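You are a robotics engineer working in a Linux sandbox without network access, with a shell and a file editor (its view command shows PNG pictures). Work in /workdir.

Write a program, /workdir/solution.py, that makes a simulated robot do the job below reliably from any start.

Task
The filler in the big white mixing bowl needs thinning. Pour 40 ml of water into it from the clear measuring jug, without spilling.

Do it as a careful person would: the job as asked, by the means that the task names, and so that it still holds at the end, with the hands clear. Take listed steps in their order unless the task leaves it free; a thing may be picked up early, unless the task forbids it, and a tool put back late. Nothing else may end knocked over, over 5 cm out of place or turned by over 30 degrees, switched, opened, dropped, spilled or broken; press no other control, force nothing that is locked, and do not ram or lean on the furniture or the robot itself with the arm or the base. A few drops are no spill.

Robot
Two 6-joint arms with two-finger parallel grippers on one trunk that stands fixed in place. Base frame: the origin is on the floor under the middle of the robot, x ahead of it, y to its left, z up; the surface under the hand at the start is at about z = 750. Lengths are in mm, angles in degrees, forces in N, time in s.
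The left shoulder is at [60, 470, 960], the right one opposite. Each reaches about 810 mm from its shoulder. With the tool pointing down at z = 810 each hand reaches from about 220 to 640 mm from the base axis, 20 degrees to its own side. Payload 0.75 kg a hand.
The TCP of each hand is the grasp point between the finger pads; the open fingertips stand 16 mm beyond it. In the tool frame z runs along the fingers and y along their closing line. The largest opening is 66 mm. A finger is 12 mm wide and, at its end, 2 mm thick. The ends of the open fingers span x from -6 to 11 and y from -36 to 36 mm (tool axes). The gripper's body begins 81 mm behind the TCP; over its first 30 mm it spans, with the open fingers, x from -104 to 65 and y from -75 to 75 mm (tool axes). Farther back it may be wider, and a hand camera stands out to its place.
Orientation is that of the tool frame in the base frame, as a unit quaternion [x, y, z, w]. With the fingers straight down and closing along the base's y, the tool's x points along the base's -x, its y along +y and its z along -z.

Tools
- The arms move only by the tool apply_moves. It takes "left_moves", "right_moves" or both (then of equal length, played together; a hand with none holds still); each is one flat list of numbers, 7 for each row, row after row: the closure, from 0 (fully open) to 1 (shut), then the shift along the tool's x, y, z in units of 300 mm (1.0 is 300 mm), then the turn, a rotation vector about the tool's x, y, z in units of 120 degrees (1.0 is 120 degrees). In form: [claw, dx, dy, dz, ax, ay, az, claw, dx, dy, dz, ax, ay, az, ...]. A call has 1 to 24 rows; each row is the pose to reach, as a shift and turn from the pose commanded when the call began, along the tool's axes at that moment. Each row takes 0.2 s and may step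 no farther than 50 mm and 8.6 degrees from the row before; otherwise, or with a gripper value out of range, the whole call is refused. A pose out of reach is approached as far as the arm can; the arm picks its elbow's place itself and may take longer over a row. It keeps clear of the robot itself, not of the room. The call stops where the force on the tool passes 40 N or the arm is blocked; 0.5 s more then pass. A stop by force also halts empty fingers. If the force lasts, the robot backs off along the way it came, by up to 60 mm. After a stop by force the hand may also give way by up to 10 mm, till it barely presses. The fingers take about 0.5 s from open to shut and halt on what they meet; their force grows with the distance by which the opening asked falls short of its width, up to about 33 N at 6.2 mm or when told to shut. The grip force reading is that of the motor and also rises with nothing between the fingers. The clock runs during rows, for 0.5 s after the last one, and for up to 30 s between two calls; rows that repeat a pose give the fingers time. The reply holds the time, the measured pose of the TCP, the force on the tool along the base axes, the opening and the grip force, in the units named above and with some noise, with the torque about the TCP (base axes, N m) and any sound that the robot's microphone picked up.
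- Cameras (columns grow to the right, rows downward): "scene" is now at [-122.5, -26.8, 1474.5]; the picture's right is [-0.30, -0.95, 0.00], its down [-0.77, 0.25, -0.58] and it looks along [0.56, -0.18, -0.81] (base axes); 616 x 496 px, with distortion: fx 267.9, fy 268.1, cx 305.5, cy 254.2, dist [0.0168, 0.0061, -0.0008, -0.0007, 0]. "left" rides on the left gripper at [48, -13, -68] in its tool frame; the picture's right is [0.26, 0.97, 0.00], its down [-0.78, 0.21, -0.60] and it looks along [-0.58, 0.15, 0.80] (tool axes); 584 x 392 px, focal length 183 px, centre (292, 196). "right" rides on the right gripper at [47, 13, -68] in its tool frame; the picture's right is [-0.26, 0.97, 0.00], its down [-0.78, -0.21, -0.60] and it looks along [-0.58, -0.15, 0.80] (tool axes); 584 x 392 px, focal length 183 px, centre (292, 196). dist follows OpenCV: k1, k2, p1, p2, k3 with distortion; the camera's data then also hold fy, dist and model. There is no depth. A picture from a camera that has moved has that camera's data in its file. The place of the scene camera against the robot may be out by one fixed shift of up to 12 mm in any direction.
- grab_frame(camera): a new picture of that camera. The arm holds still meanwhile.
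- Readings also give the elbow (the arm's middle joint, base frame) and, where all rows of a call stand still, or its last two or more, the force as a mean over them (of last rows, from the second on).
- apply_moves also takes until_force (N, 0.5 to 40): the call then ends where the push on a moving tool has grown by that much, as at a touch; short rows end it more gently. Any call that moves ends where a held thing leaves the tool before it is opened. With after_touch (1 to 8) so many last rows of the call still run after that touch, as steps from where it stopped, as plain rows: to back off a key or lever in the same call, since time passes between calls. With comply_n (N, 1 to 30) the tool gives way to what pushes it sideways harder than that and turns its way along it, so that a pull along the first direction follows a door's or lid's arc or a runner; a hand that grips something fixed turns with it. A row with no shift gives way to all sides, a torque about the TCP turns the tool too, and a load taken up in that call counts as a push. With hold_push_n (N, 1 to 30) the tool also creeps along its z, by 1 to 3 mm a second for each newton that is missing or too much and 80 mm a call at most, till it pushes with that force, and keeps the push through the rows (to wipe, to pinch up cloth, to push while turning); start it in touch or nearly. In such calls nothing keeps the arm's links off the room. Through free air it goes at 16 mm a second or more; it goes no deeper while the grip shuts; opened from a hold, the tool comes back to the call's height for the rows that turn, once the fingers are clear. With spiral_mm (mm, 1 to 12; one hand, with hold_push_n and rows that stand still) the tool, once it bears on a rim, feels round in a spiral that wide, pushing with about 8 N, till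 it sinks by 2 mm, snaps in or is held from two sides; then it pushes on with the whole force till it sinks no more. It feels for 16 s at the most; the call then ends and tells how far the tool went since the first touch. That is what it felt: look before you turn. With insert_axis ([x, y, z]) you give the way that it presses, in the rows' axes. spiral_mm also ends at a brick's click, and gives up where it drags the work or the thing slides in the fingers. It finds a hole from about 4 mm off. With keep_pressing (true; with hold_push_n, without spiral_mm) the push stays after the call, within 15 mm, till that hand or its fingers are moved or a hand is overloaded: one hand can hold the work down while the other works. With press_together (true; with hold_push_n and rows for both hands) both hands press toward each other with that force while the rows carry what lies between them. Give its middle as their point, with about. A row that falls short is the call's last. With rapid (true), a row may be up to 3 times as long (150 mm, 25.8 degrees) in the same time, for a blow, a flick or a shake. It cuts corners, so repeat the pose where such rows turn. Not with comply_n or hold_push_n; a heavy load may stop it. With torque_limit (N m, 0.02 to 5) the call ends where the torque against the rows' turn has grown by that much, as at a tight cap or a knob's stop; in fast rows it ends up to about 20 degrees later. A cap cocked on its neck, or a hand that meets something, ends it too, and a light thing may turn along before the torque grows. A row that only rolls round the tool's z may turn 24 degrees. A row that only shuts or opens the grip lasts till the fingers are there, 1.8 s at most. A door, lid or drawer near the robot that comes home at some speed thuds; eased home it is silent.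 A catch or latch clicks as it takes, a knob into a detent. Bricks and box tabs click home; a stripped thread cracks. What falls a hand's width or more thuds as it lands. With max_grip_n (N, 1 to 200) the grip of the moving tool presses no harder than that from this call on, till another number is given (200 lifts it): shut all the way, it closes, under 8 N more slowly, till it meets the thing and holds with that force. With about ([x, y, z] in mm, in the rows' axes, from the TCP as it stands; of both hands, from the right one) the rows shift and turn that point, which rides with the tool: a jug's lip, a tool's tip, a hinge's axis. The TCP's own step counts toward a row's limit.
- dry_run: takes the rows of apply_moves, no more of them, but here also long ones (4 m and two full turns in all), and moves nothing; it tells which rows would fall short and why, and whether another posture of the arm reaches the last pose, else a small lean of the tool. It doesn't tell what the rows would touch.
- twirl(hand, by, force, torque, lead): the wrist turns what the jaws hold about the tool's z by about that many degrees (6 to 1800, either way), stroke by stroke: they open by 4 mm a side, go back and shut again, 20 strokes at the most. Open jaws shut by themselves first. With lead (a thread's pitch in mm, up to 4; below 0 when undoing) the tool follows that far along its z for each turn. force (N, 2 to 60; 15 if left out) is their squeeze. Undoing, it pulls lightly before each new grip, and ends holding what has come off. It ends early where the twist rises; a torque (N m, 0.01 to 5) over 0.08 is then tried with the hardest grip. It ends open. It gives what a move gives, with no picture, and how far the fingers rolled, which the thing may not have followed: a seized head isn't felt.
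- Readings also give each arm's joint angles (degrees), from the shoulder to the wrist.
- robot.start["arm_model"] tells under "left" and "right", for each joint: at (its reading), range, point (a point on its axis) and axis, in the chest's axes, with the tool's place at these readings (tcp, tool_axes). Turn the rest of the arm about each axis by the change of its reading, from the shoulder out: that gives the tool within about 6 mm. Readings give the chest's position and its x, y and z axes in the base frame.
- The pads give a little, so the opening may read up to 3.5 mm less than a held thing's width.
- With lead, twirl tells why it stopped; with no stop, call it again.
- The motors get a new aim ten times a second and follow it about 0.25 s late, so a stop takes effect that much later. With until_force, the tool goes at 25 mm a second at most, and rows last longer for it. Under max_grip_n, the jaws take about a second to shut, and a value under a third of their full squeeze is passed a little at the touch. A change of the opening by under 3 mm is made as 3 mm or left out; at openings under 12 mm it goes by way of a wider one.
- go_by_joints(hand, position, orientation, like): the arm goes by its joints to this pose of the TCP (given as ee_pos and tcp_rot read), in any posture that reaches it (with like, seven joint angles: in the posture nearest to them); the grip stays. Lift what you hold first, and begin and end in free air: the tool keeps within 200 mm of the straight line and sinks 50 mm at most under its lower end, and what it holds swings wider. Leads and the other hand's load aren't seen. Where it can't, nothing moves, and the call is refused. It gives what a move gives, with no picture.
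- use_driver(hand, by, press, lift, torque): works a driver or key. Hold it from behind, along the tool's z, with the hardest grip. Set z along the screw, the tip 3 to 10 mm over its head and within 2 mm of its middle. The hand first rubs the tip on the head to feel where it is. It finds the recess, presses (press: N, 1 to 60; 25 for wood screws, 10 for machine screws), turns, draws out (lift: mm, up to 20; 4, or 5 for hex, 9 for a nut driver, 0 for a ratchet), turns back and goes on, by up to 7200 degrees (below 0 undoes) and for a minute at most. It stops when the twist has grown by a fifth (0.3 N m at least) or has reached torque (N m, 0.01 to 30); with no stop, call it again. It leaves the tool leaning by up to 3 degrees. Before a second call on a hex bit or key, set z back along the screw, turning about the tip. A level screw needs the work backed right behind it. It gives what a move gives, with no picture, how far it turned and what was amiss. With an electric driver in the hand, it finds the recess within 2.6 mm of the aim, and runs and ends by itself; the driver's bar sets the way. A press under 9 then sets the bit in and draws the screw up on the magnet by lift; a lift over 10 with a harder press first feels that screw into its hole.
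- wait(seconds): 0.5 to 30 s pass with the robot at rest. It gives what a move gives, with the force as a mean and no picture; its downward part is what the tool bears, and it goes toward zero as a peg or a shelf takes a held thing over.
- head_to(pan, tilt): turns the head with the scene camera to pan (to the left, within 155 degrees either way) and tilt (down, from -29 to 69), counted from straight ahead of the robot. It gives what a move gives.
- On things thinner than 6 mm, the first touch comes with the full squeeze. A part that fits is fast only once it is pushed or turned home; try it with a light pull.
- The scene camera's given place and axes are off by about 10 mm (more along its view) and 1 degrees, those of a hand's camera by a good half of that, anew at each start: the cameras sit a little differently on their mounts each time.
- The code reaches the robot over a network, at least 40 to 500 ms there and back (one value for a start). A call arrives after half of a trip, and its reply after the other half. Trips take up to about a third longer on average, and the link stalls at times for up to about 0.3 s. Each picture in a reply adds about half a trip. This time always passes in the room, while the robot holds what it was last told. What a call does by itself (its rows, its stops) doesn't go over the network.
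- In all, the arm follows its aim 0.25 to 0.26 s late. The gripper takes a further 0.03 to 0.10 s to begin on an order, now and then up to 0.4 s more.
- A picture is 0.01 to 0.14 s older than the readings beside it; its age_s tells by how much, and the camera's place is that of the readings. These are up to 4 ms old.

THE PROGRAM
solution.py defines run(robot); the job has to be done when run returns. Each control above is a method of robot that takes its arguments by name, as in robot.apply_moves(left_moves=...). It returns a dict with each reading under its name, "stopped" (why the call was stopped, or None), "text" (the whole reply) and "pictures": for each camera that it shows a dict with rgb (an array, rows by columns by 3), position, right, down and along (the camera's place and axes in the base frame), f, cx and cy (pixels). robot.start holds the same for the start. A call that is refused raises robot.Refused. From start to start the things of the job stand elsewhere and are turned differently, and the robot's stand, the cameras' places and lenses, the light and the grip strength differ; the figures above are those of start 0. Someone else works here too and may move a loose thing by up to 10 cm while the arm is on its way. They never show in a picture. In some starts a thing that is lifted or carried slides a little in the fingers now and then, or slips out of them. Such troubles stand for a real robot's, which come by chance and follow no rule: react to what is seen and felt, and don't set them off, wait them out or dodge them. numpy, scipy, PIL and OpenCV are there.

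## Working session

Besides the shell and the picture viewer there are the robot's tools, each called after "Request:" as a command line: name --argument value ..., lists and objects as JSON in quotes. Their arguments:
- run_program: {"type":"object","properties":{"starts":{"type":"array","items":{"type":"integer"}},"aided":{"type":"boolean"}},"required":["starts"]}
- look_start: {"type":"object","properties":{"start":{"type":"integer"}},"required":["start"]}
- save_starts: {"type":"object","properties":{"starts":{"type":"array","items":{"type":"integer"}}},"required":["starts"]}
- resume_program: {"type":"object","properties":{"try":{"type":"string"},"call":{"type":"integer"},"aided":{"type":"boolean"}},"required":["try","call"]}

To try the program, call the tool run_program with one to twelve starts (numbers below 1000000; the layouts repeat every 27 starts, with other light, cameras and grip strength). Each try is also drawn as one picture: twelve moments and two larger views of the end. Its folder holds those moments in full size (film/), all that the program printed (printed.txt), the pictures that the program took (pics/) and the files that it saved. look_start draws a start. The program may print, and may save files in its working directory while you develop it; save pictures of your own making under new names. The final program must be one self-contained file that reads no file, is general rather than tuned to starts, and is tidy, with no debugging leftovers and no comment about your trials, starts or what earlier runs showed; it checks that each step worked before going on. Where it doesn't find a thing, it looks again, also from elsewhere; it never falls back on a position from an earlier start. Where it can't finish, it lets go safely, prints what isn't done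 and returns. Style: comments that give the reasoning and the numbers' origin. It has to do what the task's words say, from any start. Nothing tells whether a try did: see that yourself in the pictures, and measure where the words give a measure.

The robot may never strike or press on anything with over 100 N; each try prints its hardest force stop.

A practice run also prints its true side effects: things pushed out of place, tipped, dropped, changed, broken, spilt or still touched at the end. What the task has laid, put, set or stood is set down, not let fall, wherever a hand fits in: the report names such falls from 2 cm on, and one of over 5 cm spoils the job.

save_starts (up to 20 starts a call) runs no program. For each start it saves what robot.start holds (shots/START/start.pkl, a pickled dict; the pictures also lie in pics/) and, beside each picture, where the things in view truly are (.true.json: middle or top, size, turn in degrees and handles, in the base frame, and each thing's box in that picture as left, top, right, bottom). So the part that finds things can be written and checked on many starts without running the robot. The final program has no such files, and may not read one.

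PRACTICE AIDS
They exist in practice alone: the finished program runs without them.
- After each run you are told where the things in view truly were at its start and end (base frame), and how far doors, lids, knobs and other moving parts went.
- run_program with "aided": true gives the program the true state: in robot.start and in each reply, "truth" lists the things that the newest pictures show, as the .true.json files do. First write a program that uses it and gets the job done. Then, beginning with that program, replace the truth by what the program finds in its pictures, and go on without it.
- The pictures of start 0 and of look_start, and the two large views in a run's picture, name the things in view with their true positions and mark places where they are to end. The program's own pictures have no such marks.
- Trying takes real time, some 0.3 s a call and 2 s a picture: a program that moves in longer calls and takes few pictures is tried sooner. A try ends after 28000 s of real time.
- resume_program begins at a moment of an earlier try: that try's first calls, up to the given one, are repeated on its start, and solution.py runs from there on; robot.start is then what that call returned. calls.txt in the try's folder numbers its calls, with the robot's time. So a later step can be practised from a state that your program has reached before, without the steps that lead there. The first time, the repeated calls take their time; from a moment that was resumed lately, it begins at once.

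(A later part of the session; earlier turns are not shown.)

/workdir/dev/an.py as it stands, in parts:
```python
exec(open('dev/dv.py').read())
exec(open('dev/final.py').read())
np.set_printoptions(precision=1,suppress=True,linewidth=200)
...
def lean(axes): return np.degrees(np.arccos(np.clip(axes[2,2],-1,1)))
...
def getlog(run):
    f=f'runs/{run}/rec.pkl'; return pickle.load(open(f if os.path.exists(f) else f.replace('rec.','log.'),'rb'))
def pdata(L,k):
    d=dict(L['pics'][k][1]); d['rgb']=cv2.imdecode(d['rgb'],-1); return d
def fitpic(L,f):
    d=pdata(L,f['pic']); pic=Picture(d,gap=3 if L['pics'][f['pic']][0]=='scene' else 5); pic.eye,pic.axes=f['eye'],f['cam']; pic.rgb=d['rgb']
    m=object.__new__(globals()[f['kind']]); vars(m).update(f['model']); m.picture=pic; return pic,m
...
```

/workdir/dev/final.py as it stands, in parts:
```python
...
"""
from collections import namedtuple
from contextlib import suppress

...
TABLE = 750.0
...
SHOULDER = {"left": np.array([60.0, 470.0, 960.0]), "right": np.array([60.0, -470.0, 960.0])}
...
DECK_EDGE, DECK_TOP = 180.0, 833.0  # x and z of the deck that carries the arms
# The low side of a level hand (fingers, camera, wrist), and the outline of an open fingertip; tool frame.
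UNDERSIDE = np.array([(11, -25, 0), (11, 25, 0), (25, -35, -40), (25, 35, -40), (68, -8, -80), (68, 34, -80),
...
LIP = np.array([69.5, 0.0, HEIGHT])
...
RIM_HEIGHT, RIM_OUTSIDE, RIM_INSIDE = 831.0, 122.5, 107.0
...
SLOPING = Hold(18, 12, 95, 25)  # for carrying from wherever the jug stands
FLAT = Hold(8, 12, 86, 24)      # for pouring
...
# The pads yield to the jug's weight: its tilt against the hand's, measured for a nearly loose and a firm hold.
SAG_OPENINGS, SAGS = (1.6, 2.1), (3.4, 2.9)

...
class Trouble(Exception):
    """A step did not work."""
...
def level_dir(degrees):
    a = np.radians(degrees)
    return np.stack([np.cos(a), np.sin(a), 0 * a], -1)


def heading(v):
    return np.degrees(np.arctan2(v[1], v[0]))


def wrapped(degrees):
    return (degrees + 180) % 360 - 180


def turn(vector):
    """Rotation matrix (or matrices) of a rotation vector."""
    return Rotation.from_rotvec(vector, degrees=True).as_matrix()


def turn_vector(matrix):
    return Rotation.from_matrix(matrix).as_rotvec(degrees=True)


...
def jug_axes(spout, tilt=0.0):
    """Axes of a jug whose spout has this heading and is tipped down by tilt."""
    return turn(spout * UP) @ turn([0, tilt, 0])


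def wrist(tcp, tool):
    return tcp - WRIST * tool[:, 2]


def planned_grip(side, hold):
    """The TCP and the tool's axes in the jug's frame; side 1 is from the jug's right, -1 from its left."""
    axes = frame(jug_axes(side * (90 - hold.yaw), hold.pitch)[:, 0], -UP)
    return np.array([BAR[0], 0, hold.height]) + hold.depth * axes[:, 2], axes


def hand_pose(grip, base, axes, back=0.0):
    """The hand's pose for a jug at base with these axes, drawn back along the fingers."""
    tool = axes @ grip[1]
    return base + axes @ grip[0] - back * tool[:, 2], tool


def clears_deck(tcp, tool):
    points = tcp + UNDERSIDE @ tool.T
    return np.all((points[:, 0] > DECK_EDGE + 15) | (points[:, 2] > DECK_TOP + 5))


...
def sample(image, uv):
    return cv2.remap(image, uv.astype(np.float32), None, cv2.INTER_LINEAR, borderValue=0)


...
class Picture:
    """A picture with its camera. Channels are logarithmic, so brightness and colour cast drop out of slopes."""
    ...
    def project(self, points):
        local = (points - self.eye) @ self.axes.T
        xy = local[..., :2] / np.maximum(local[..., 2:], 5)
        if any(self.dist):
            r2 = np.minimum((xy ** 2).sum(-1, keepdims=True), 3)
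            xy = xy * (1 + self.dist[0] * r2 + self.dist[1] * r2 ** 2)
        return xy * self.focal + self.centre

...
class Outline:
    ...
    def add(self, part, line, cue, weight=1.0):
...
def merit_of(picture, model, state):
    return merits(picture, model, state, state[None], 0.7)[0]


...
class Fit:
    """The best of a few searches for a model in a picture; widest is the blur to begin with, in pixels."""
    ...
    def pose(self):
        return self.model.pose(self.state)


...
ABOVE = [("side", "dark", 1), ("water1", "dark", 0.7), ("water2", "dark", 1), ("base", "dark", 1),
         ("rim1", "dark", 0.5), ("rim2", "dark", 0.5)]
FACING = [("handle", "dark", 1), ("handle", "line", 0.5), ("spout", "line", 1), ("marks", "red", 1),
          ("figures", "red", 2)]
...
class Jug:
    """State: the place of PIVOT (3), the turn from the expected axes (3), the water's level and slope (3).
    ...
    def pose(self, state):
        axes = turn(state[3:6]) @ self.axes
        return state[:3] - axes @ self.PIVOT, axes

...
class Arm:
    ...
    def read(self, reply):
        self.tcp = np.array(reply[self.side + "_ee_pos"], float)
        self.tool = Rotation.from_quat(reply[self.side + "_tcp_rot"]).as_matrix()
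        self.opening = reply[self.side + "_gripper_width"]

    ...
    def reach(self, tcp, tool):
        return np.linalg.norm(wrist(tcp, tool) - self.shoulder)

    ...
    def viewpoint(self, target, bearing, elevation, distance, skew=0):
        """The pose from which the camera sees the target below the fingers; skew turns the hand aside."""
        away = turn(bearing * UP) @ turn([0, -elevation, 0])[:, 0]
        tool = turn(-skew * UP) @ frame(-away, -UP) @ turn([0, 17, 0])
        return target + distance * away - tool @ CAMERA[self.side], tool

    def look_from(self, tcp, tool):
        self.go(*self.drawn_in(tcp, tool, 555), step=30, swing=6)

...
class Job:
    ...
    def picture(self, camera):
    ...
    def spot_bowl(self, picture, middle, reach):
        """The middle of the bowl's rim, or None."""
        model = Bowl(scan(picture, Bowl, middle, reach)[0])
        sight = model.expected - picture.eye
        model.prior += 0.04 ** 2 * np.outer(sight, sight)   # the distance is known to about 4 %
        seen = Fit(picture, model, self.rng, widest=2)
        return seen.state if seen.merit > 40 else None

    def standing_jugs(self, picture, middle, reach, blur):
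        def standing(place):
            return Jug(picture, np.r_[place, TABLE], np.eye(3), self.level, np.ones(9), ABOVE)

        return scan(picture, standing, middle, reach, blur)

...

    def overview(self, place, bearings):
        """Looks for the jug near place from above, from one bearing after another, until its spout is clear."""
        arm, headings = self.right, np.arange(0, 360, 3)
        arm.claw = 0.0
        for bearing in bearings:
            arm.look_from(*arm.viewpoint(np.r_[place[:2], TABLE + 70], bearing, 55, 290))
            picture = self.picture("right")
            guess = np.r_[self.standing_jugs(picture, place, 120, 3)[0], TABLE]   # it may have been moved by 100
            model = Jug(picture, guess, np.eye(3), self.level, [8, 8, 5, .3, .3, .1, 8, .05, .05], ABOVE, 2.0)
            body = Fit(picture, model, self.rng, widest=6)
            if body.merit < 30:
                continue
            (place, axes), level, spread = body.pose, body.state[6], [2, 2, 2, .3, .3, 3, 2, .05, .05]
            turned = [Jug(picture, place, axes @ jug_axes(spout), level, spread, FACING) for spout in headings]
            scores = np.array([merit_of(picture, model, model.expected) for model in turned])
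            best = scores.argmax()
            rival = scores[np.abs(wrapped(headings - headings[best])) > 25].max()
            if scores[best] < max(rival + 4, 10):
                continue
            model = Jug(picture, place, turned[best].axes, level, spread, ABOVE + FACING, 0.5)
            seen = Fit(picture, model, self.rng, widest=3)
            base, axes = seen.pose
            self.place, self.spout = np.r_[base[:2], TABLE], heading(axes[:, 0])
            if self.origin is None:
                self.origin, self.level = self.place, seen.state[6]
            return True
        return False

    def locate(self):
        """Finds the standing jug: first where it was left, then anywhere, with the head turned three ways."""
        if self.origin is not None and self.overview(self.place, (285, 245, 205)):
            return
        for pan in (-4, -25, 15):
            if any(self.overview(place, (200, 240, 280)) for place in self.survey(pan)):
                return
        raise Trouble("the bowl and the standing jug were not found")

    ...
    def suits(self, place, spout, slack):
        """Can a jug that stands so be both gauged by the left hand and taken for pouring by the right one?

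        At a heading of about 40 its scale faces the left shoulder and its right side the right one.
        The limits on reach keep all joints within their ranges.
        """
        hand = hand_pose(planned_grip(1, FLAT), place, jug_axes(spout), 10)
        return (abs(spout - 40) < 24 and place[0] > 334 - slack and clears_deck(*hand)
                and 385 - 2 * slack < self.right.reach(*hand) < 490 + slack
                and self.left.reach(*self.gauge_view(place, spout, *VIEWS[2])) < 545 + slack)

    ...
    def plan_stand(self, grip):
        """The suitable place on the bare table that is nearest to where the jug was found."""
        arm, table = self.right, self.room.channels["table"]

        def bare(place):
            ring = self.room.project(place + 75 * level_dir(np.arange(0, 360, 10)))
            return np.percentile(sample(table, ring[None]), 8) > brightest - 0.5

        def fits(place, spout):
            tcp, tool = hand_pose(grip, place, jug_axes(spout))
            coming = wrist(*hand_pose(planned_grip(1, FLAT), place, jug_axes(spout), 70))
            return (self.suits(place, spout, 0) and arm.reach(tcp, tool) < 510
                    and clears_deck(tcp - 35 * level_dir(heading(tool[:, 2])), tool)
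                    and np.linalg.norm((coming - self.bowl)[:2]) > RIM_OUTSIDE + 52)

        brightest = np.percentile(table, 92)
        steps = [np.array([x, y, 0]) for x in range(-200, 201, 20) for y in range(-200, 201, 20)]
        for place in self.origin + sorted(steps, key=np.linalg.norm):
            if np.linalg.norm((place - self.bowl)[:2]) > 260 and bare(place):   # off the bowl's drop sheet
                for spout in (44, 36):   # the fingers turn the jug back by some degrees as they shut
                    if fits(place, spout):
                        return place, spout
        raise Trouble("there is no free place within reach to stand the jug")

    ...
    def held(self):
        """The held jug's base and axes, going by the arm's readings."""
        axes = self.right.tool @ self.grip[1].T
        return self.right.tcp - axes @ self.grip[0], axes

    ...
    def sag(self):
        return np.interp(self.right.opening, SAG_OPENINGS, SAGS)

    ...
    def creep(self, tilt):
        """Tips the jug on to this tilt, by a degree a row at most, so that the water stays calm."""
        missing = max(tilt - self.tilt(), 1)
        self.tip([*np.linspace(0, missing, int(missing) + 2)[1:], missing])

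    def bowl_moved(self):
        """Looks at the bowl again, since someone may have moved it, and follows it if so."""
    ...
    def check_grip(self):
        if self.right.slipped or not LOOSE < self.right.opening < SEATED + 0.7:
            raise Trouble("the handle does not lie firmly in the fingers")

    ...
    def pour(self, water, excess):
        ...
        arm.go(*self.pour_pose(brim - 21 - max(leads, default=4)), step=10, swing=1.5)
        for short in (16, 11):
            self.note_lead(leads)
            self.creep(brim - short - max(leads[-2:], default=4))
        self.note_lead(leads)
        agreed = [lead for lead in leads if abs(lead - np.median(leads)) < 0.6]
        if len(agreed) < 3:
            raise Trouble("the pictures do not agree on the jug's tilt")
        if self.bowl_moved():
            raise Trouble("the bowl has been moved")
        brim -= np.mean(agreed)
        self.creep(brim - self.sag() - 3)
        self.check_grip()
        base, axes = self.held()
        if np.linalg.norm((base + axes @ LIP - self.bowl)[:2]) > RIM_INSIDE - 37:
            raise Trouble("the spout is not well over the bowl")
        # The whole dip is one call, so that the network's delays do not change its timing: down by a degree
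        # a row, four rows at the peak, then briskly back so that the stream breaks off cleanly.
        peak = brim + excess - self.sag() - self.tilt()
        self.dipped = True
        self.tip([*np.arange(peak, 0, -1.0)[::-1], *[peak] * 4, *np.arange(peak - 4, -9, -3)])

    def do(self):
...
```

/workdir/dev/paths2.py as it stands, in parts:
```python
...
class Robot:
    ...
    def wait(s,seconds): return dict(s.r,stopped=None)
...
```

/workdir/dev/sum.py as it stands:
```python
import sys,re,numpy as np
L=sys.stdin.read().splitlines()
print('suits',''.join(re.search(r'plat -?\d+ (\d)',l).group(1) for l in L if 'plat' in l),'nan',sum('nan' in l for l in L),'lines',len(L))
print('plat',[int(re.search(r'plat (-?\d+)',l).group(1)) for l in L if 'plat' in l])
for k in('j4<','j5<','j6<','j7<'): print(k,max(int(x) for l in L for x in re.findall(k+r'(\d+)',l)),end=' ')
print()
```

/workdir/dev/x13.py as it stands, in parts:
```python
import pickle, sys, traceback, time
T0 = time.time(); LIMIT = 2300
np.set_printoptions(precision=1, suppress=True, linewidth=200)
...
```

```bash
cd /workdir; cp dev/final.py dev/final_b.py; python3 - <<'E'
s=open('dev/final.py').read()
def rep(a,b):
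    global s
    assert s.count(a)==1,a
    s=s.replace(a,b)
rep("return seen.state if seen.merit > 40 else None","return seen.state if seen.merit > 23 else None")
a=s.index("    def overview(self, place, bearings):"); b=s.index("    def locate(self):")
s=s[:a]+'''    def spot_above(self, picture, place):
        """The fit of the jug standing near place, or None unless one heading of its spout is clearly the best."""
        guess = np.r_[self.standing_jugs(picture, place, 120, 3)[0], TABLE]   # it may have been moved by 100
        model = Jug(picture, guess, np.eye(3), self.level, [8, 8, 5, .3, .3, .1, 8, .05, .05], ABOVE, 4.0)
        body = Fit(picture, model, self.rng, widest=6, tries=3)
        if body.merit < 30:
            return None
        # The round body does not tell the heading; the handle and the marks do. They are faint, so the four
        # likeliest headings are each fitted in full.
        (base, axes), headings, fits = body.pose, np.arange(0, 360, 3), []

        def turned(spout, looks):
            return Jug(picture, base, axes @ jug_axes(spout), body.state[6], [2, 2, 2, .3, .3, 5, 3, .05, .05], looks, 2)

        scores = np.array([merit_of(picture, model, model.expected) for model in (turned(h, FACING) for h in headings)])
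        for _ in range(4):
            spout = headings[scores.argmax()]
            scores[np.abs(wrapped(headings - spout)) < 25] = -np.inf
            fits.append(Fit(picture, turned(spout, ABOVE + FACING), self.rng, widest=3))
        best = max(fits, key=lambda fit: fit.merit)
        rivals = [fit.merit for fit in fits if fit.pose[1][:, 0] @ best.pose[1][:, 0] < np.cos(np.radians(20))]
        return best if best.merit > max(rivals, default=30) + 6.5 else None

    def overview(self, place, bearings):
        """Looks for the jug near place from above, from one bearing after another."""
        arm = self.right
        arm.claw = 0.0
        for bearing in bearings:
            arm.look_from(*arm.viewpoint(np.r_[place[:2], TABLE + 70], bearing, 55, 290))
            if seen := self.spot_above(self.picture("right"), place):
                base, axes = seen.pose
                self.place, self.spout = np.r_[base[:2], TABLE], heading(axes[:, 0])
                if self.origin is None:
                    self.origin, self.level = self.place, seen.state[6]
                return True
        return False

'''+s[b:]
a=s.index("        def fits(place, spout):"); b=s.index('        raise Trouble("there is no free place')
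s=s[:a]+'''        def fits(place, spout, slack):
            tcp, tool = hand_pose(grip, place, jug_axes(spout))
            coming = wrist(*hand_pose(planned_grip(1, FLAT), place, jug_axes(spout), 70))
            return (arm.reach(tcp, tool) < 510 + slack and clears_deck(tcp - 35 * level_dir(heading(tool[:, 2])), tool)
                    and np.linalg.norm((coming - self.bowl)[:2]) > RIM_OUTSIDE + 52 and self.suits(place, spout, 0))

        brightest = np.percentile(table, 92)
        steps = [np.array([x, y, 0]) for x in range(-200, 201, 10) for y in range(-200, 201, 10)]
        places = self.origin + sorted(steps, key=np.linalg.norm)
        # At 260 from the bowl the jug is off the drop sheet. The room between the sheet and the deck is narrow,
        # so if need be the arm stretches farther, and at last the jug stands on the sheet's edge.
        for slack, apart in ((0, 260), (25, 260), (25, 240), (40, 220)):
            for place in places[np.linalg.norm((places - self.bowl)[:, :2], axis=1) > apart]:
                for spout in (44, 36):   # the fingers turn the jug back by some degrees as they shut
                    if place[0] > NEAREST and bare(place) and fits(place, spout, slack):
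                        return place, spout
'''+s[b:]
rep("place[0] > 334 - slack","place[0] > NEAREST - slack")
rep('''# The low side of a level hand''','''NEAREST = 334.0                     # x of the nearest jug that a level hand can take without touching the deck
# The low side of a level hand''')
rep('''        if self.bowl_moved():
            raise Trouble("the bowl has been moved")
        brim -= np.mean(agreed)
        self.creep(brim - self.sag() - 3)
        self.check_grip()
        base, axes = self.held()
        if np.linalg.norm((base + axes @ LIP - self.bowl)[:2]) > RIM_INSIDE - 37:
            raise Trouble("the spout is not well over the bowl")
''','''        brim -= np.mean(agreed)   # now as the arm will read it
        self.creep(brim - self.sag() - 3)
        self.check_grip()
        time.sleep(1)   # for the water to run up the spout and settle
        base, axes = self.held()
        if self.bowl_moved() or np.linalg.norm((base + axes @ LIP - self.bowl)[:2]) > RIM_INSIDE - 37:
            raise Trouble("the spout is not well over the bowl")
''')
rep("from collections import namedtuple\n","import time\nfrom collections import namedtuple\n")
open('dev/final.py','w').write(s)
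E
awk 'length>120' dev/final.py; python3 -c "
exec(open('dev/an.py').read())
for r in ('048_start403','048_start433','049_start516'):
    L=getlog(r)
    c=[c for c,p,a in L['notes'] if a[0]=='dip'][0]
    print([(n[:5],w[:6],round(x.get('time',-1),1)) for n,w,x in L['calls'][c-8:c]])"
```

```text
            return Jug(picture, base, axes @ jug_axes(spout), body.state[6], [2, 2, 2, .3, .3, 5, 3, .05, .05], looks, 2)
[('apply', 'play', 150.2), ('grab_', 'pictur', -1), ('apply', 'play', 153.4), ('grab_', 'pictur', -1), ('apply', 'play', 156.1), ('grab_', 'pictur', -1), ('grab_', 'pictur', -1), ('apply', 'play', 162.3)]
[('apply', 'play', 150.3), ('grab_', 'pictur', -1), ('apply', 'play', 153.5), ('grab_', 'pictur', -1), ('apply', 'play', 156.2), ('grab_', 'pictur', -1), ('grab_', 'pictur', -1), ('apply', 'play', 162.1)]
[('grab_', 'pictur', -1), ('apply', 'play', 211.7), ('grab_', 'pictur', -1), ('apply', 'play', 214.5), ('grab_', 'pictur', -1), ('grab_', 'pictur', -1), ('apply', 'play', 217.9), ('apply', 'play', 223.0)]
```

```bash
cd /workdir; python3 -c "
exec(open('dev/an.py').read())
np.set_printoptions(precision=2)
for r in ('048_start403','048_start433','048_start434','048_start446','049_start516','049_start521'):
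    L=getlog(r); p=[p for c,p,a in L['notes'] if a[0]=='dip'][0]
    rel=lambda k:(lambda pic,R:pic.axes@R)(Picture(pdata(L,k),5),tool(L['pics'][k][2])[1])
    print(r,[turn_vector(rel(1).T@rel(k))[2].round(2).item() for k in range(p-6,p) if L['pics'][k][0]=='right'])"
```

```text
048_start403 [0.23, 0.01, 0.08, 0.0]
048_start433 [0.13, 0.05, 0.1, 0.13]
048_start434 [0.09, 0.02, 0.04, 0.15]
048_start446 [0.06, -0.0, 0.05, 0.08]
049_start516 [0.03, -0.08, -0.06, -0.05, -0.03]
049_start521 [0.0, -0.09, 0.02, 0.0, 0.0]
```

```bash
cd /workdir; python3 - <<'E'
s=open('dev/final.py').read()
def rep(a,b):
    global s
    assert s.count(a)==1,a
    s=s.replace(a,b)
rep("import time\n","")
rep('''        self.check_grip()
        time.sleep(1)   # for the water to run up the spout and settle
        base, axes = self.held()
        if self.bowl_moved() or np.linalg.norm((base + axes @ LIP - self.bowl)[:2]) > RIM_INSIDE - 37:
            raise Trouble("the spout is not well over the bowl")
''','''        base, axes = self.held()
        if self.bowl_moved() or np.linalg.norm((base + axes @ LIP - self.bowl)[:2]) > RIM_INSIDE - 37:
            raise Trouble("the spout is not well over the bowl")
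        arm.read(self.robot.wait(seconds=0.5))   # the water settles in the spout
        self.check_grip()
''')
rep("(1.6, 2.1), (3.4, 2.9)","(1.6, 2.1), (3.3, 2.75)")
rep('''        (base, axes), headings, fits = body.pose, np.arange(0, 360, 3), []

        def turned(spout, looks):
            return Jug(picture, base, axes @ jug_axes(spout), body.state[6], [2, 2, 2, .3, .3, 5, 3, .05, .05], looks, 2)

        scores = np.array([merit_of(picture, model, model.expected) for model in (turned(h, FACING) for h in headings)])
''','''        (base, axes), level, headings, fits = body.pose, body.state[6], np.arange(0, 360, 3), []

        def turned(spout, looks):
            return Jug(picture, base, axes @ jug_axes(spout), level, [2, 2, 2, .3, .3, 5, 3, .05, .05], looks, 2.0)

        models = [turned(spout, FACING) for spout in headings]
        scores = np.array([merit_of(picture, model, model.expected) for model in models])
''')
open('dev/final.py','w').write(s)
E
awk 'length>120' dev/final.py; cat dev/final.py dev/x13.py > solution.py; python3 dev/paths2.py | python3 dev/sum.py
cat > dev/b15.py <<'E'
exec(open('dev/an.py').read())
import types
from multiprocessing import Pool
def job(r):
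    L=getlog(r); out=r[-3:]; seen=set(); J=object.__new__(Job); J.rng=np.random.default_rng(0)
    for sd in ('left','right'):
        a=object.__new__(Arm); a.side=sd; a.shoulder=SHOULDER[sd]; setattr(J,sd,a)
    for n,f in enumerate(L['fits']):
        if f['where']!='overview' or f['pic'] in seen or len(seen)>3: continue
        seen.add(f['pic']); pic,m=fitpic(L,f); J.level=m.expected[6]; s=J.spot_above(pic,m.expected[:3]+[30,-30,0])
        out+=' | '+(f"{s.merit:.0f} {s.pose[0].round()} {heading(s.pose[1][:,0]):.0f} l{s.state[6]:.0f}" if s else 'none')
        if s and len(seen)==1: J.origin=np.r_[s.pose[0][:2],750]
    J.room=Picture(pdata(L,0),3); J.bowl=[f for f in L['fits'] if f['kind']=='Bowl'][0]['state']
    if hasattr(J,'origin'):
        for dx in (0,-25):
            J.bowl=J.bowl+[dx,0,0]; t=time.time(); out+=' '+str([(lambda p:(p[0][:2].round().astype(int).tolist(),p[1]))(J.plan_stand(planned_grip(sd,SLOPING))) for sd in (1,-1)])+' %.1fs'%(time.time()-t)
    return out
if __name__=='__main__':
    with Pool(2) as p:
        for o in p.imap(job,sys.argv[1:]): print(o,flush=True)
E
time python3 dev/b15.py $(ls runs | grep -E '^049_' | tr '\n' ' ')
```

```text
suits 111111111111111111111111111 nan 0 lines 27
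plat [11, -2, 5, 5, -3, 2, 4, 5, 23, 5, 2, 75, 5, 5, 2, 57, 4, -9, 1, 17, 5, 47, 34, 7, 25, 43, 5]
j4< 152 j5< 142 j6< 115 j7< 172 
516 | 76 [321. -62. 749.] 109 l32 | 57 [315. -51. 750.] 88 l33 | 71 [320. -55. 748.] 89 l31 | 64 [336. -57. 752.] 47 l33 [([341, -42], 44), ([361, -62], 44)] 0.0s [([341, -42], 44), ([361, -62], 44)] 0.0s
518 | 77 [334. -12. 757.] 104 l32 [([344, -12], 44), ([364, -12], 44)] 0.0s [([344, -12], 44), ([364, -12], 44)] 0.1s
519 | 71 [ 301. -175.  747.] -82 l36 | 60 [ 315. -169.  758.] -82 l35 | none | 47 [324. -39. 760.] 37 l31 [([361, -75], 44), ([361, -75], 44)] 0.1s [([351, -45], 44), ([361, -15], 44)] 0.1s
520 | 83 [343.  76. 751.] 77 l37 | 63 [341.  -3. 754.] 46 l36 | 68 [352.  61. 752.] 30 l31 [([343, 76], 44), ([363, -4], 44)] 0.0s [([343, 76], 44), ([363, 16], 44)] 0.2s
521 | 74 [349. -13. 748.] -78 l36 | 57 [319.  14. 771.] 58 l35 | 64 [309.   4. 759.] 59 l36 | 81 [298.  -2. 745.] 61 l35 [([349, -13], 44), ([359, -13], 44)] 0.0s [([349, -13], 44), ([359, -13], 44)] 0.0s
522 | 76 [319. -79. 749.] 108 l37 | 58 [311. -65. 752.] 90 l40 | 71 [314. -70. 750.] 90 l36 | 68 [331. -55. 756.] 47 l37 [([359, -69], 44), ([359, -69], 44)] 0.0s [([349, -49], 44), ([359, -49], 44)] 0.0s
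525 | 87 [299.   7. 743.] 87 l31 | none | 72 [325.  27. 754.] 54 l31 | none [([339, 7], 44), ([359, -3], 44)] 0.0s [([339, 7], 44), ([359, -3], 44)] 0.0s
534 | 65 [457.  57. 751.] -43 l28 | 79 [447. -11. 752.] 28 l33 | 68 [438.  20. 751.] 26 l25 [([437, 47], 36), ([437, -23], 44)] 0.1s [([437, 47], 36), ([407, -13], 44)] 0.1s
real	0m41.192s
user	1m16.492s
sys	0m4.448s
```

```bash
cd /workdir; cat > dev/b16.py <<'E'
exec(open('dev/an.py').read())
for r in sys.argv[1:]:
    try: L=getlog(r)
    except Exception: continue
    room=Picture(pdata(L,0),3); table=room.channels['table']; br=np.percentile(table,92); b=[f for f in L['fits'] if f['kind']=='Bowl'][0]['state']
    at=lambda x,y: round(float(np.percentile(sample(table,room.project(np.array([x,y,750])+75*level_dir(np.arange(0,360,10)))[None]),8)-br),2)
    print(r[-3:],'table',min(at(x,b[1]+y) for x in (340,360) for y in (30,60,90,120,150)),'floor',max(at(x,b[1]-190) for x in (380,420)),'deck',at(270,b[1]+100),end=' || ')
E
python3 dev/b16.py $(ls runs | grep -E '^04[789]_' | tr '\n' ' ')
```

```text
400 table -0.34 floor -0.94 deck -0.33 || 401 table -0.36 floor -0.95 deck -0.25 || 403 table -0.35 floor -0.88 deck -0.93 || 405 table -0.37 floor -0.96 deck -0.98 || 416 table -0.31 floor -0.92 deck -0.96 || 418 table -0.39 floor -0.97 deck -0.85 || 421 table -0.45 floor -0.93 deck -0.86 || 422 table -0.42 floor -0.85 deck -0.91 || 403 table -0.34 floor -0.89 deck -0.93 || 405 table -0.37 floor -0.96 deck -0.98 || 416 table -0.31 floor -0.92 deck -0.96 || 433 table -0.46 floor -0.93 deck -0.45 || 434 table -0.41 floor -0.86 deck -0.8 || 436 table -0.45 floor -1.02 deck -0.95 || 446 table -0.42 floor -0.91 deck -0.88 || 453 table -0.69 floor -0.84 deck -0.88 || 516 table -0.5 floor -1.04 deck -1.0 || 518 table -0.43 floor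 -0.97 deck -0.96 || 519 table -0.33 floor -0.91 deck -0.93 || 520 table -0.33 floor -0.87 deck -0.9 || 521 table -0.34 floor -0.94 deck -1.01 || 522 table -0.43 floor -1.0 deck -0.6 || 525 table -0.32 floor -0.85 deck -0.93 || 534 table -0.88 floor -0.89 deck -0.95 || 
```

```bash
cd /workdir; sed -i 's/> brightest - 0.5$/> brightest - 0.65   # the floor is far darker/' dev/final.py; grep -n "brightest - " dev/final.py; awk 'length>120' dev/final.py; sed -i 's/LIMIT = 2300/LIMIT = 1500/' dev/x13.py; cat dev/final.py dev/x13.py > solution.py; python3 -c "import solution"
```

```text
818:            return np.percentile(sample(table, ring[None]), 8) > brightest - 0.65   # the floor is far darker
```

Request:
run_program --starts '[545,546,550,552,553,555,558,559,560,561,564,566]' --aided false

```text
start 545: the program ran to its end; ended at 262 s after 135 calls; force stops 0; side effects: none; picture: runs/050_start545/film.png
truly, at the start (base frame, mm): measuring jug middle [327.0, -23.0, 822.0], turned -76.0 degrees; plastic mixing bowl middle [625.0, -94.0, 790.0], turned -90.0 degrees; tub lid middle [507.0, 133.0, 755.0], turned -90.0 degrees; plastic spoon middle [600.0, 109.0, 758.0], turned -72.0 degrees
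truly, at the end (base frame, mm): measuring jug middle [347.0, -27.0, 822.0], turned -146.0 degrees; plastic mixing bowl middle [625.0, -94.0, 791.0], turned -90.0 degrees; wooden tray middle [525.0, 625.0, 781.0], turned -90.0 degrees
take -18 3.6 down 16/3.4 water 224.4
take 8 3.4 dip 7.0 [-0.5 -0.5 -0.6 -0.6 -0.8] 2.4 down 0/2.5 water 182.3
Done: by the jug's level, 42.1 ml were poured into the bowl.

start 546: the program ran to its end; ended at 299 s after 133 calls; force stops 0; side effects: water jug is still touched; picture: runs/050_start546/film.png
truly, at the start (base frame, mm): measuring jug middle [324.0, -166.0, 822.0], turned 107.0 degrees; plastic mixing bowl middle [625.0, -144.0, 790.0], turned -90.0 degrees; tub lid middle [507.0, 83.0, 755.0], turned -90.0 degrees; plastic spoon middle [600.0, 59.0, 758.0], turned -72.0 degrees
truly, at the end (base frame, mm): measuring jug middle [438.0, 24.0, 842.0], turned -29.0 degrees; plastic mixing bowl middle [636.0, -143.0, 791.0], turned -99.0 degrees; tub lid middle [522.0, 92.0, 755.0], turned -86.0 degrees; plastic spoon middle [603.0, 59.0, 758.0], turned -71.0 degrees; plastic drop sheet middle [646.0, -6.0, 755.0], its own corners [[423.0, 337.0, 764.0], [413.0, -307.0, 756.0], [837.0, -353.0, 751.0], [812.0, 332.0, 757.0]], 94% lying open; filler tub middle [732.0, 37.0, 786.0], turned -76.0 degrees; wooden tray middle [525.0, 575.0, 781.0], turned -90.0 degrees
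take 18 3.0 down 13/3.4 Starting over, since the jug's handle is not where it was seen.
Starting over, since the jug's handle is not where it was seen.
Starting over, since the jug's handle is not where it was seen.
Starting over, since the jug's handle is not where it was seen.
[('run', 1133), ('do', 1111), ('measure', 803), ('locate', 757), ('<genexpr>', 757), ('overview', 743), ('look_from', 649), ('go', 614), ('glide', 608), ('play', 591), ('call', 1153)] RuntimeError('practice time limit')

start 550: the program ran to its end; ended at 228 s after 121 calls; force stops 0; side effects: none; picture: runs/050_start550/film.png
truly, at the start (base frame, mm): measuring jug middle [310.0, -62.0, 822.0], turned 100.0 degrees; plastic mixing bowl middle [625.0, -144.0, 790.0], turned -90.0 degrees; tub lid middle [507.0, 83.0, 755.0], turned -90.0 degrees; plastic spoon middle [600.0, 59.0, 758.0], turned -72.0 degrees; plastic drop sheet middle [646.0, -12.0, 752.0], its own corners [[421.0, 338.0, 764.0], [432.0, -359.0, 756.0], [857.0, -352.0, 751.0], [809.0, 333.0, 757.0]], 100% lying open
truly, at the end (base frame, mm): measuring jug middle [346.0, -66.0, 822.0], turned -142.0 degrees; plastic mixing bowl middle [625.0, -144.0, 791.0], turned -90.0 degrees; wooden tray middle [525.0, 575.0, 781.0], turned -90.0 degrees
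take 18 2.8 down 1/2.5 water 240.2
take 8 3.1 dip 6.76 [-4.7 -4.6 -4.8 -4.5 -4.6] 2.5 down 0/2.5 water 197.1
Done: by the jug's level, 43.1 ml were poured into the bowl.

start 552: the program ran to its end; ended at 300 s after 110 calls; force stops 0; side effects: none; picture: runs/050_start552/film.png
truly, at the start (base frame, mm): measuring jug middle [329.0, -5.0, 822.0], turned -94.0 degrees; plastic mixing bowl middle [625.0, -94.0, 790.0], turned -90.0 degrees; tub lid middle [507.0, 133.0, 755.0], turned -90.0 degrees
truly, at the end (base frame, mm): measuring jug middle [493.0, 42.0, 823.0], turned -84.0 degrees; plastic mixing bowl middle [635.0, -100.0, 791.0], turned -94.0 degrees; tub lid middle [541.0, 141.0, 758.0], turned -81.0 degrees; plastic spoon middle [606.0, 108.0, 759.0], turned -75.0 degrees; plastic drop sheet middle [653.0, 40.0, 756.0], its own corners [[414.0, 369.0, 761.0], [432.0, -260.0, 756.0], [856.0, -303.0, 751.0], [805.0, 384.0, 757.0]], 90% lying open; filler tub middle [732.0, 87.0, 786.0], turned -76.0 degrees
Starting over, since the jug's handle is not where it was seen.
take -28 8.4 Starting over, since the jug's handle is not where it was seen.
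Starting over, since the jug's handle is not where it was seen.
Starting over, since the jug's handle is not where it was seen.
take -28 10.1 [('run', 1133), ('do', 1111), ('measure', 805), ('rearrange', 847), ('handle', 861), ('put_away', 1017), ('withdraw', 1003), ('go', 614), ('glide', 608), ('play', 591), ('call', 1153)] RuntimeError('practice time limit')

start 553: the program ran to its end; ended at 366 s after 174 calls; force stops 0; side effects: water jug tipped; water jug is still touched; water jug does not stay where it was left; picture: runs/050_start553/film.png
truly, at the start (base frame, mm): measuring jug middle [365.0, -79.0, 822.0], turned -76.0 degrees; plastic mixing bowl middle [675.0, -194.0, 790.0], turned -90.0 degrees; tub lid middle [557.0, 33.0, 755.0], turned -90.0 degrees
truly, at the end (base frame, mm): measuring jug middle [619.0, -166.0, 1002.0], turned 133.0 degrees; plastic mixing bowl middle [675.0, -194.0, 791.0], turned -90.0 degrees; plastic drop sheet middle [696.0, -62.0, 752.0], its own corners [[470.0, 287.0, 764.0], [481.0, -407.0, 756.0], [907.0, -402.0, 751.0], [858.0, 283.0, 757.0]], 99% lying open; plastic spoon middle [650.0, 9.0, 758.0], turned -72.0 degrees; filler tub middle [782.0, -13.0, 786.0], turned -76.0 degrees; tub lid middle [564.0, 34.0, 755.0], turned -90.0 degrees; wooden tray middle [575.0, 525.0, 781.0], turned -90.0 degrees
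take -28 9.5 Starting over, since the jug's handle is not where it was seen.
take -28 9.0 take -18 9.9 down 18/9.7 water 203.2
take 8 3.6 [('run', 1133), ('do', 1115), ('handle', 858), ('<lambda>', 1115), ('pour', 1183), ('pour', 1100), ('bowl_moved', 1047), ('picture', 675), ('call', 1153)] RuntimeError('practice time limit')

start 555: the program ran to its end; ended at 336 s after 177 calls; force stops 0; side effects: none; picture: runs/050_start555/film.png
truly, at the start (base frame, mm): measuring jug middle [426.0, -131.0, 822.0], turned 82.0 degrees; plastic mixing bowl middle [725.0, -144.0, 790.0], turned -90.0 degrees; tub lid middle [607.0, 83.0, 755.0], turned -90.0 degrees
truly, at the end (base frame, mm): measuring jug middle [395.0, -156.0, 822.0], turned -139.0 degrees; plastic mixing bowl middle [725.0, -144.0, 791.0], turned -90.0 degrees
take 18 2.7 down 21/1.2 water 242.5
take 8 2.4 Starting over, since the handle does not lie firmly in the fingers.
down 6/0.9 water 243.5
take 8 3.0 dip 6.8 [-8.9 -9.1 -8.9 -8.8 -8.9] 1.8 down 2/1.8 water 204.8
Done: by the jug's level, 37.7 ml were poured into the bowl.

start 558: the program ran to its end; ended at 243 s after 124 calls; force stops 0; side effects: none; picture: runs/050_start558/film.png
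truly, at the start (base frame, mm): measuring jug middle [297.0, -91.0, 822.0], turned -96.0 degrees; plastic mixing bowl middle [625.0, -144.0, 790.0], turned -90.0 degrees; tub lid middle [507.0, 83.0, 755.0], turned -90.0 degrees
truly, at the end (base frame, mm): measuring jug middle [355.0, -86.0, 822.0], turned -145.0 degrees; plastic mixing bowl middle [625.0, -144.0, 791.0], turned -90.0 degrees; wooden tray middle [525.0, 575.0, 781.0], turned -90.0 degrees
take -18 3.7 down 0/3.5 water 241.1
take 8 3.0 dip 6.74 [0.6 0.6 0.7 0.5 0.9] 2.2 down 0/2.1 water 198.8
Done: by the jug's level, 42.3 ml were poured into the bowl.

start 559: the program ran to its end; ended at 189 s after 94 calls; force stops 0; side effects: water jug is still touched; picture: runs/050_start559/film.png
truly, at the start (base frame, mm): measuring jug middle [337.0, -176.0, 822.0], turned 93.0 degrees; plastic mixing bowl middle [625.0, -194.0, 790.0], turned -90.0 degrees; tub lid middle [507.0, 33.0, 755.0], turned -90.0 degrees; plastic spoon middle [600.0, 9.0, 758.0], turned -72.0 degrees
truly, at the end (base frame, mm): measuring jug middle [366.0, -139.0, 1008.0], turned -139.0 degrees; plastic mixing bowl middle [625.0, -194.0, 791.0], turned -90.0 degrees; wooden tray middle [525.0, 525.0, 781.0], turned -90.0 degrees; tub lid middle [507.0, 33.0, 755.0], turned -90.0 degrees; plastic spoon middle [600.0, 9.0, 758.0], turned -72.0 degrees
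take 18 3.4 down 20/2.5 water 246.8
take 8 3.7 dip 6.66 [-3.9 -4.  -4.2 -4.2 -4. ] 2.8 [('run', 1133), ('do', 1115), ('handle', 861), ('put_away', 1013), ('put_down', 1179), ('put_down', 973), ('carry', 934), ('go', 614), ('glide', 608), ('play', 591), ('call', 1153)] RuntimeError('practice time limit')

start 560: the program ran to its end; ended at 238 s after 120 calls; force stops 0; side effects: none; picture: runs/050_start560/film.png
truly, at the start (base frame, mm): measuring jug middle [339.0, -57.0, 822.0], turned -99.0 degrees; plastic mixing bowl middle [625.0, -144.0, 790.0], turned -90.0 degrees; tub lid middle [507.0, 83.0, 755.0], turned -90.0 degrees; plastic spoon middle [600.0, 59.0, 758.0], turned -72.0 degrees
truly, at the end (base frame, mm): measuring jug middle [347.0, -69.0, 822.0], turned -143.0 degrees; plastic mixing bowl middle [625.0, -144.0, 791.0], turned -90.0 degrees; wooden tray middle [525.0, 575.0, 781.0], turned -90.0 degrees
take -18 3.2 down 15/2.8 water 196.8
take 8 3.6 dip 7.52 [-4.7 -4.6 -4.4 -4.4 -4.4] 2.8 down 7/1.2 water 146.0
Too much went in: by the jug's level, 50.8 ml were poured into the bowl.

start 561: the program ran to its end; ended at 246 s after 132 calls; force stops 1, the hardest at 40 N; side effects: none; picture: runs/050_start561/film.png
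truly, at the start (base frame, mm): measuring jug middle [451.0, 78.0, 822.0], turned 135.0 degrees; plastic mixing bowl middle [693.0, -120.0, 790.0], turned -135.0 degrees
truly, at the end (base frame, mm): measuring jug middle [427.0, 29.0, 822.0], turned -152.0 degrees; plastic mixing bowl middle [693.0, -120.0, 791.0], turned -135.0 degrees
take 18 3.6 down 3/3.4 water 229.6
take 8 3.2 dip 6.92 [-1.2 -1.2 -0.7 -1.2 -1. ] 2.9 down 2/2.9 water 189.1
Done: by the jug's level, 40.6 ml were poured into the bowl.

start 564: the program ran to its end; ended at 280 s after 123 calls; force stops 0; side effects: none; picture: runs/050_start564/film.png
truly, at the start (base frame, mm): measuring jug middle [373.0, -95.0, 822.0], turned 93.0 degrees; plastic mixing bowl middle [675.0, -194.0, 790.0], turned -90.0 degrees; tub lid middle [557.0, 33.0, 755.0], turned -90.0 degrees
truly, at the end (base frame, mm): measuring jug middle [379.0, -126.0, 822.0], turned -140.0 degrees; plastic mixing bowl middle [675.0, -194.0, 791.0], turned -90.0 degrees; wooden tray middle [575.0, 525.0, 781.0], turned -90.0 degrees
take 18 3.5 down 9/2.0 water 251.6
take 8 3.5 dip 6.6 [-2.  -2.  -2.  -1.8 -1.8] 2.0 down 9/0.9 water 210.6
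Done: by the jug's level, 41.0 ml were poured into the bowl.

start 566: the program ran to its end; ended at 275 s after 131 calls; force stops 0; side effects: none; picture: runs/050_start566/film.png
truly, at the start (base frame, mm): measuring jug middle [304.0, 40.0, 822.0], turned -82.0 degrees; plastic mixing bowl middle [625.0, -94.0, 790.0], turned -90.0 degrees; tub lid middle [507.0, 133.0, 755.0], turned -90.0 degrees; plastic spoon middle [600.0, 109.0, 758.0], turned -72.0 degrees; plastic drop sheet middle [646.0, 38.0, 752.0], its own corners [[421.0, 388.0, 764.0], [432.0, -309.0, 756.0], [857.0, -302.0, 751.0], [809.0, 383.0, 757.0]], 100% lying open
truly, at the end (base frame, mm): measuring jug middle [343.0, 43.0, 822.0], turned -145.0 degrees; plastic mixing bowl middle [625.0, -94.0, 791.0], turned -90.0 degrees; wooden tray middle [525.0, 625.0, 781.0], turned -90.0 degrees; tub lid middle [507.0, 133.0, 755.0], turned -90.0 degrees
take -18 3.7 down 4/3.3 water 215.5
take 8 3.7 dip 7.15 [ 0.2  0.3 -0.   0.1  0.2] 2.6 down 0/2.6 water 170.0
Done: by the jug's level, 45.4 ml were poured into the bowl.
```

```bash
cd /workdir; cat > dev/b17.py <<'E'
exec(open('dev/an.py').read())
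L=getlog(sys.argv[1])
for i,f in enumerate(L['fits']):
    if f['kind']=='Jug' and f['where']!='gauge':
        pic,m=fitpic(L,f) if 0 else (None,None); ax=turn(f['state'][3:6])@f['model']['axes']; b=f['state'][:3]-ax@[0,0,60]
        last=L['fits'][i+1]['pic']!=f['pic'] if i+1<len(L['fits']) else True
        if last:
            same=[(g['merit'],n) for n,g in enumerate(L['fits']) if g['pic']==f['pic'] and g['kind']=='Jug']; n=max(same)[1]; g=L['fits'][n]; ax=turn(g['state'][3:6])@g['model']['axes']; b=g['state'][:3]-ax@[0,0,60]
            print(n,g['where'][5:8],'p',g['pic'],'c',L['pics'][g['pic']][2]['call'],[round(m) for m,_ in same],b.round(),round(heading(ax[:,0])),'lean',round(lean(ax)))
print([(c,a[0]) for c,p,a in L['notes']])
E
for r in 546 552 553; do echo == $r; python3 dev/b17.py 050_start$r | head -24; done
```

```text
== 546
3 abo p 1 c 5 [52, 71, 58, 58, 54] [ 301. -175.  743.] -81 lean 7
7 bes p 2 c 8 [55] [ 308. -201.  723.] -81 lean 6
8 bes p 3 c 11 [42] [ 318. -200.  733.] -81 lean 6
9 bes p 4 c 16 [48] [ 318. -198.  733.] -82 lean 6
11 abo p 6 c 48 [37, 55, 43, 41, 39] [334. -98. 760.] 72 lean 3
17 bes p 7 c 51 [21, 39, 39] [ 427. -131.  701.] 64 lean 5
18 bes p 8 c 54 [11] [ 428. -132.  703.] 65 lean 4
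20 abo p 9 c 63 [44, 60, 48, 48, 46] [384. -91. 766.] 91 lean 6
26 bes p 10 c 67 [28, 42, 43] [469. -84. 699.] 86 lean 7
27 bes p 11 c 72 [6] [472. -82. 700.] 86 lean 7
29 abo p 12 c 81 [36, 56, 42, 42, 39] [413. -63. 763.] 117 lean 5
38 bes p 13 c 84 [16, 27, 29, 28, 28, 30, 28] [467. -22. 718.] 108 lean 10
43 bes p 14 c 86 [29, 33, 33, 35, 34, 33, 33] [473.  -5. 719.] 111 lean 8
53 bes p 15 c 88 [30, 32, 35, 32, 35, 32, 35] [524.  26. 703.] 111 lean 8
54 bes p 16 c 91 [4] [525.  21. 699.] 110 lean 8
56 abo p 17 c 100 [31, 55, 37, 35, 35] [465.  16. 762.] 166 lean 9
63 bes p 18 c 106 [18, 27, 27, 28, 26, 27, 27] [536.  37. 828.] 162 lean 12
71 bes p 19 c 110 [24, 27, 27, 28, 28, 27, 27] [537.  87. 823.] 156 lean 10
78 bes p 20 c 114 [18, 23, 23, 26, 26, 21, 22] [548. 132. 805.] 154 lean 10
81 abo p 21 c 124 [26] [502.  14. 753.] -3 lean 8
82 abo p 22 c 126 [22] [493.  44. 755.] -1 lean 2
83 abo p 23 c 128 [1] [ 614. -124.  751.] -1 lean 1
[(6, 'stand'), (28, 'grip'), (40, 'touch'), (49, 'stand'), (64, 'stand'), (101, 'stand')]
== 552
3 abo p 1 c 5 [54, 82, 60, 57, 58] [298.   2. 741.] 86 lean 6
12 bes p 2 c 8 [24, 28, 28, 28, 28, 29, 29] [355.   7. 718.] 81 lean 2
18 bes p 3 c 10 [25, 28, 28, 28, 28, 28, 28] [411.  -0. 690.] 74 lean 3
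25 bes p 4 c 12 [26, 33, 35, 34, 39] [478. -14. 668.] 71 lean 1
26 bes p 5 c 15 [3] [473. -25. 670.] 70 lean 1
28 abo p 6 c 24 [39, 61, 45, 43, 45] [409.  53. 765.] 117 lean 6
33 bes p 7 c 27 [18, 46, 45] [439.   3. 742.] 109 lean 3
35 bes p 8 c 29 [27] [443.  10. 748.] 111 lean 3
36 bes p 9 c 31 [25] [443.  11. 747.] 111 lean 3
38 abo p 10 c 44 [35, 51, 38, 40, 36] [421.  52. 766.] 93 lean 5
45 bes p 11 c 47 [24, 27, 27, 27, 27, 27, 27] [466.  40. 729.] 89 lean 3
53 bes p 12 c 49 [22, 33, 34, 33, 34, 33, 34] [511.  39. 688.] 93 lean 0
62 bes p 13 c 51 [28, 32, 31, 32, 33, 32, 33] [573.  64. 679.] 91 lean 9
64 abo p 14 c 60 [37, 52, 41, 38, 39] [425.  57. 769.] 95 lean 6
68 bes p 15 c 63 [24, 23, 24, 23, 24, 24, 21] [434.  47. 738.] 90 lean 1
76 abo p 16 c 72 [36, 52, 38, 40, 37] [425.  56. 769.] 95 lean 6
85 bes p 17 c 75 [26, 31, 33, 36, 36, 36, 36] [516.  42. 694.] 93 lean 2
87 bes p 18 c 77 [8] [515.  40. 693.] 93 lean 2
89 abo p 19 c 86 [33, 42, 39, 39, 37] [460.  85. 758.] 126 lean 2
94 abo p 20 c 88 [40, 61, 47, 45, 45] [455.  69. 759.] 116 lean 5
99 bes p 21 c 91 [15, 39, 39] [489.  26. 742.] 108 lean 3
101 bes p 22 c 93 [21] [492.  34. 745.] 109 lean 3
102 bes p 23 c 95 [26] [492.  34. 750.] 109 lean 3
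103 bes p 24 c 100 [23] [491.  34. 750.] 110 lean 3
== 553
3 abo p 1 c 5 [52, 73, 57, 57, 54] [375. -59. 762.] 106 lean 3
9 bes p 2 c 8 [31, 33, 33, 33, 33, 30, 30] [335. -40. 759.] 119 lean 2
14 bes p 3 c 10 [48] [333. -41. 754.] 111 lean 1
15 bes p 4 c 13 [32] [334. -44. 756.] 110 lean 2
17 abo p 5 c 26 [46, 74, 51, 49, 50] [382. -83. 745.] 80 lean 4
25 bes p 6 c 29 [29, 28, 28, 34, 34, 28, 28] [365. -38. 757.] 85 lean 6
30 bes p 7 c 31 [31, 31, 32, 27, 30, 26, 31] [429.  22. 737.] 87 lean 5
40 bes p 8 c 33 [35, 35, 35, 35, 35, 36, 35] [452.  14. 729.] 88 lean 6
42 bes p 9 c 36 [13] [462.   2. 738.] 87 lean 7
44 abo p 10 c 45 [44, 60, 49, 45, 46] [457. -50. 746.] 107 lean 3
52 bes p 11 c 48 [10, 28, 28, 28, 28, 28, 28] [422. -12. 758.] 113 lean 0
55 bes p 12 c 50 [38] [420. -13. 755.] 114 lean 1
56 bes p 13 c 52 [26] [421. -17. 754.] 113 lean 1
58 abo p 14 c 65 [41, 57, 50, 46, 45] [469. -50. 744.] 82 lean 3
64 bes p 15 c 68 [25, 28, 29, 29, 29, 29, 29] [441.  -8. 768.] 89 lean 2
69 bes p 16 c 70 [40] [444.  -7. 764.] 90 lean 2
70 bes p 17 c 72 [20] [444. -11. 771.] 89 lean 3
71 bes p 18 c 77 [19] [444. -11. 774.] 89 lean 3
72 bes p 19 c 80 [21] [445. -12. 779.] 90 lean 3
74 abo p 21 c 116 [35, 56, 38, 34, 36] [402. -99. 748.] 44 lean 2
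84 bes p 28 c 133 [35, 35, 35, 23, 23, 23, 23] [ 377. -104.  726.] 46 lean 5
91 bes p 29 c 137 [47] [377. -98. 734.] 47 lean 5
92 bes p 30 c 141 [37] [378. -99. 735.] 47 lean 5
[(17, 'grip'), (27, 'stand'), (56, 'grip'), (66, 'stand'), (99, 'grip'), (107, 'touch'), (131, 'level'), (131, 'stand'), (158, 'grip')]
```

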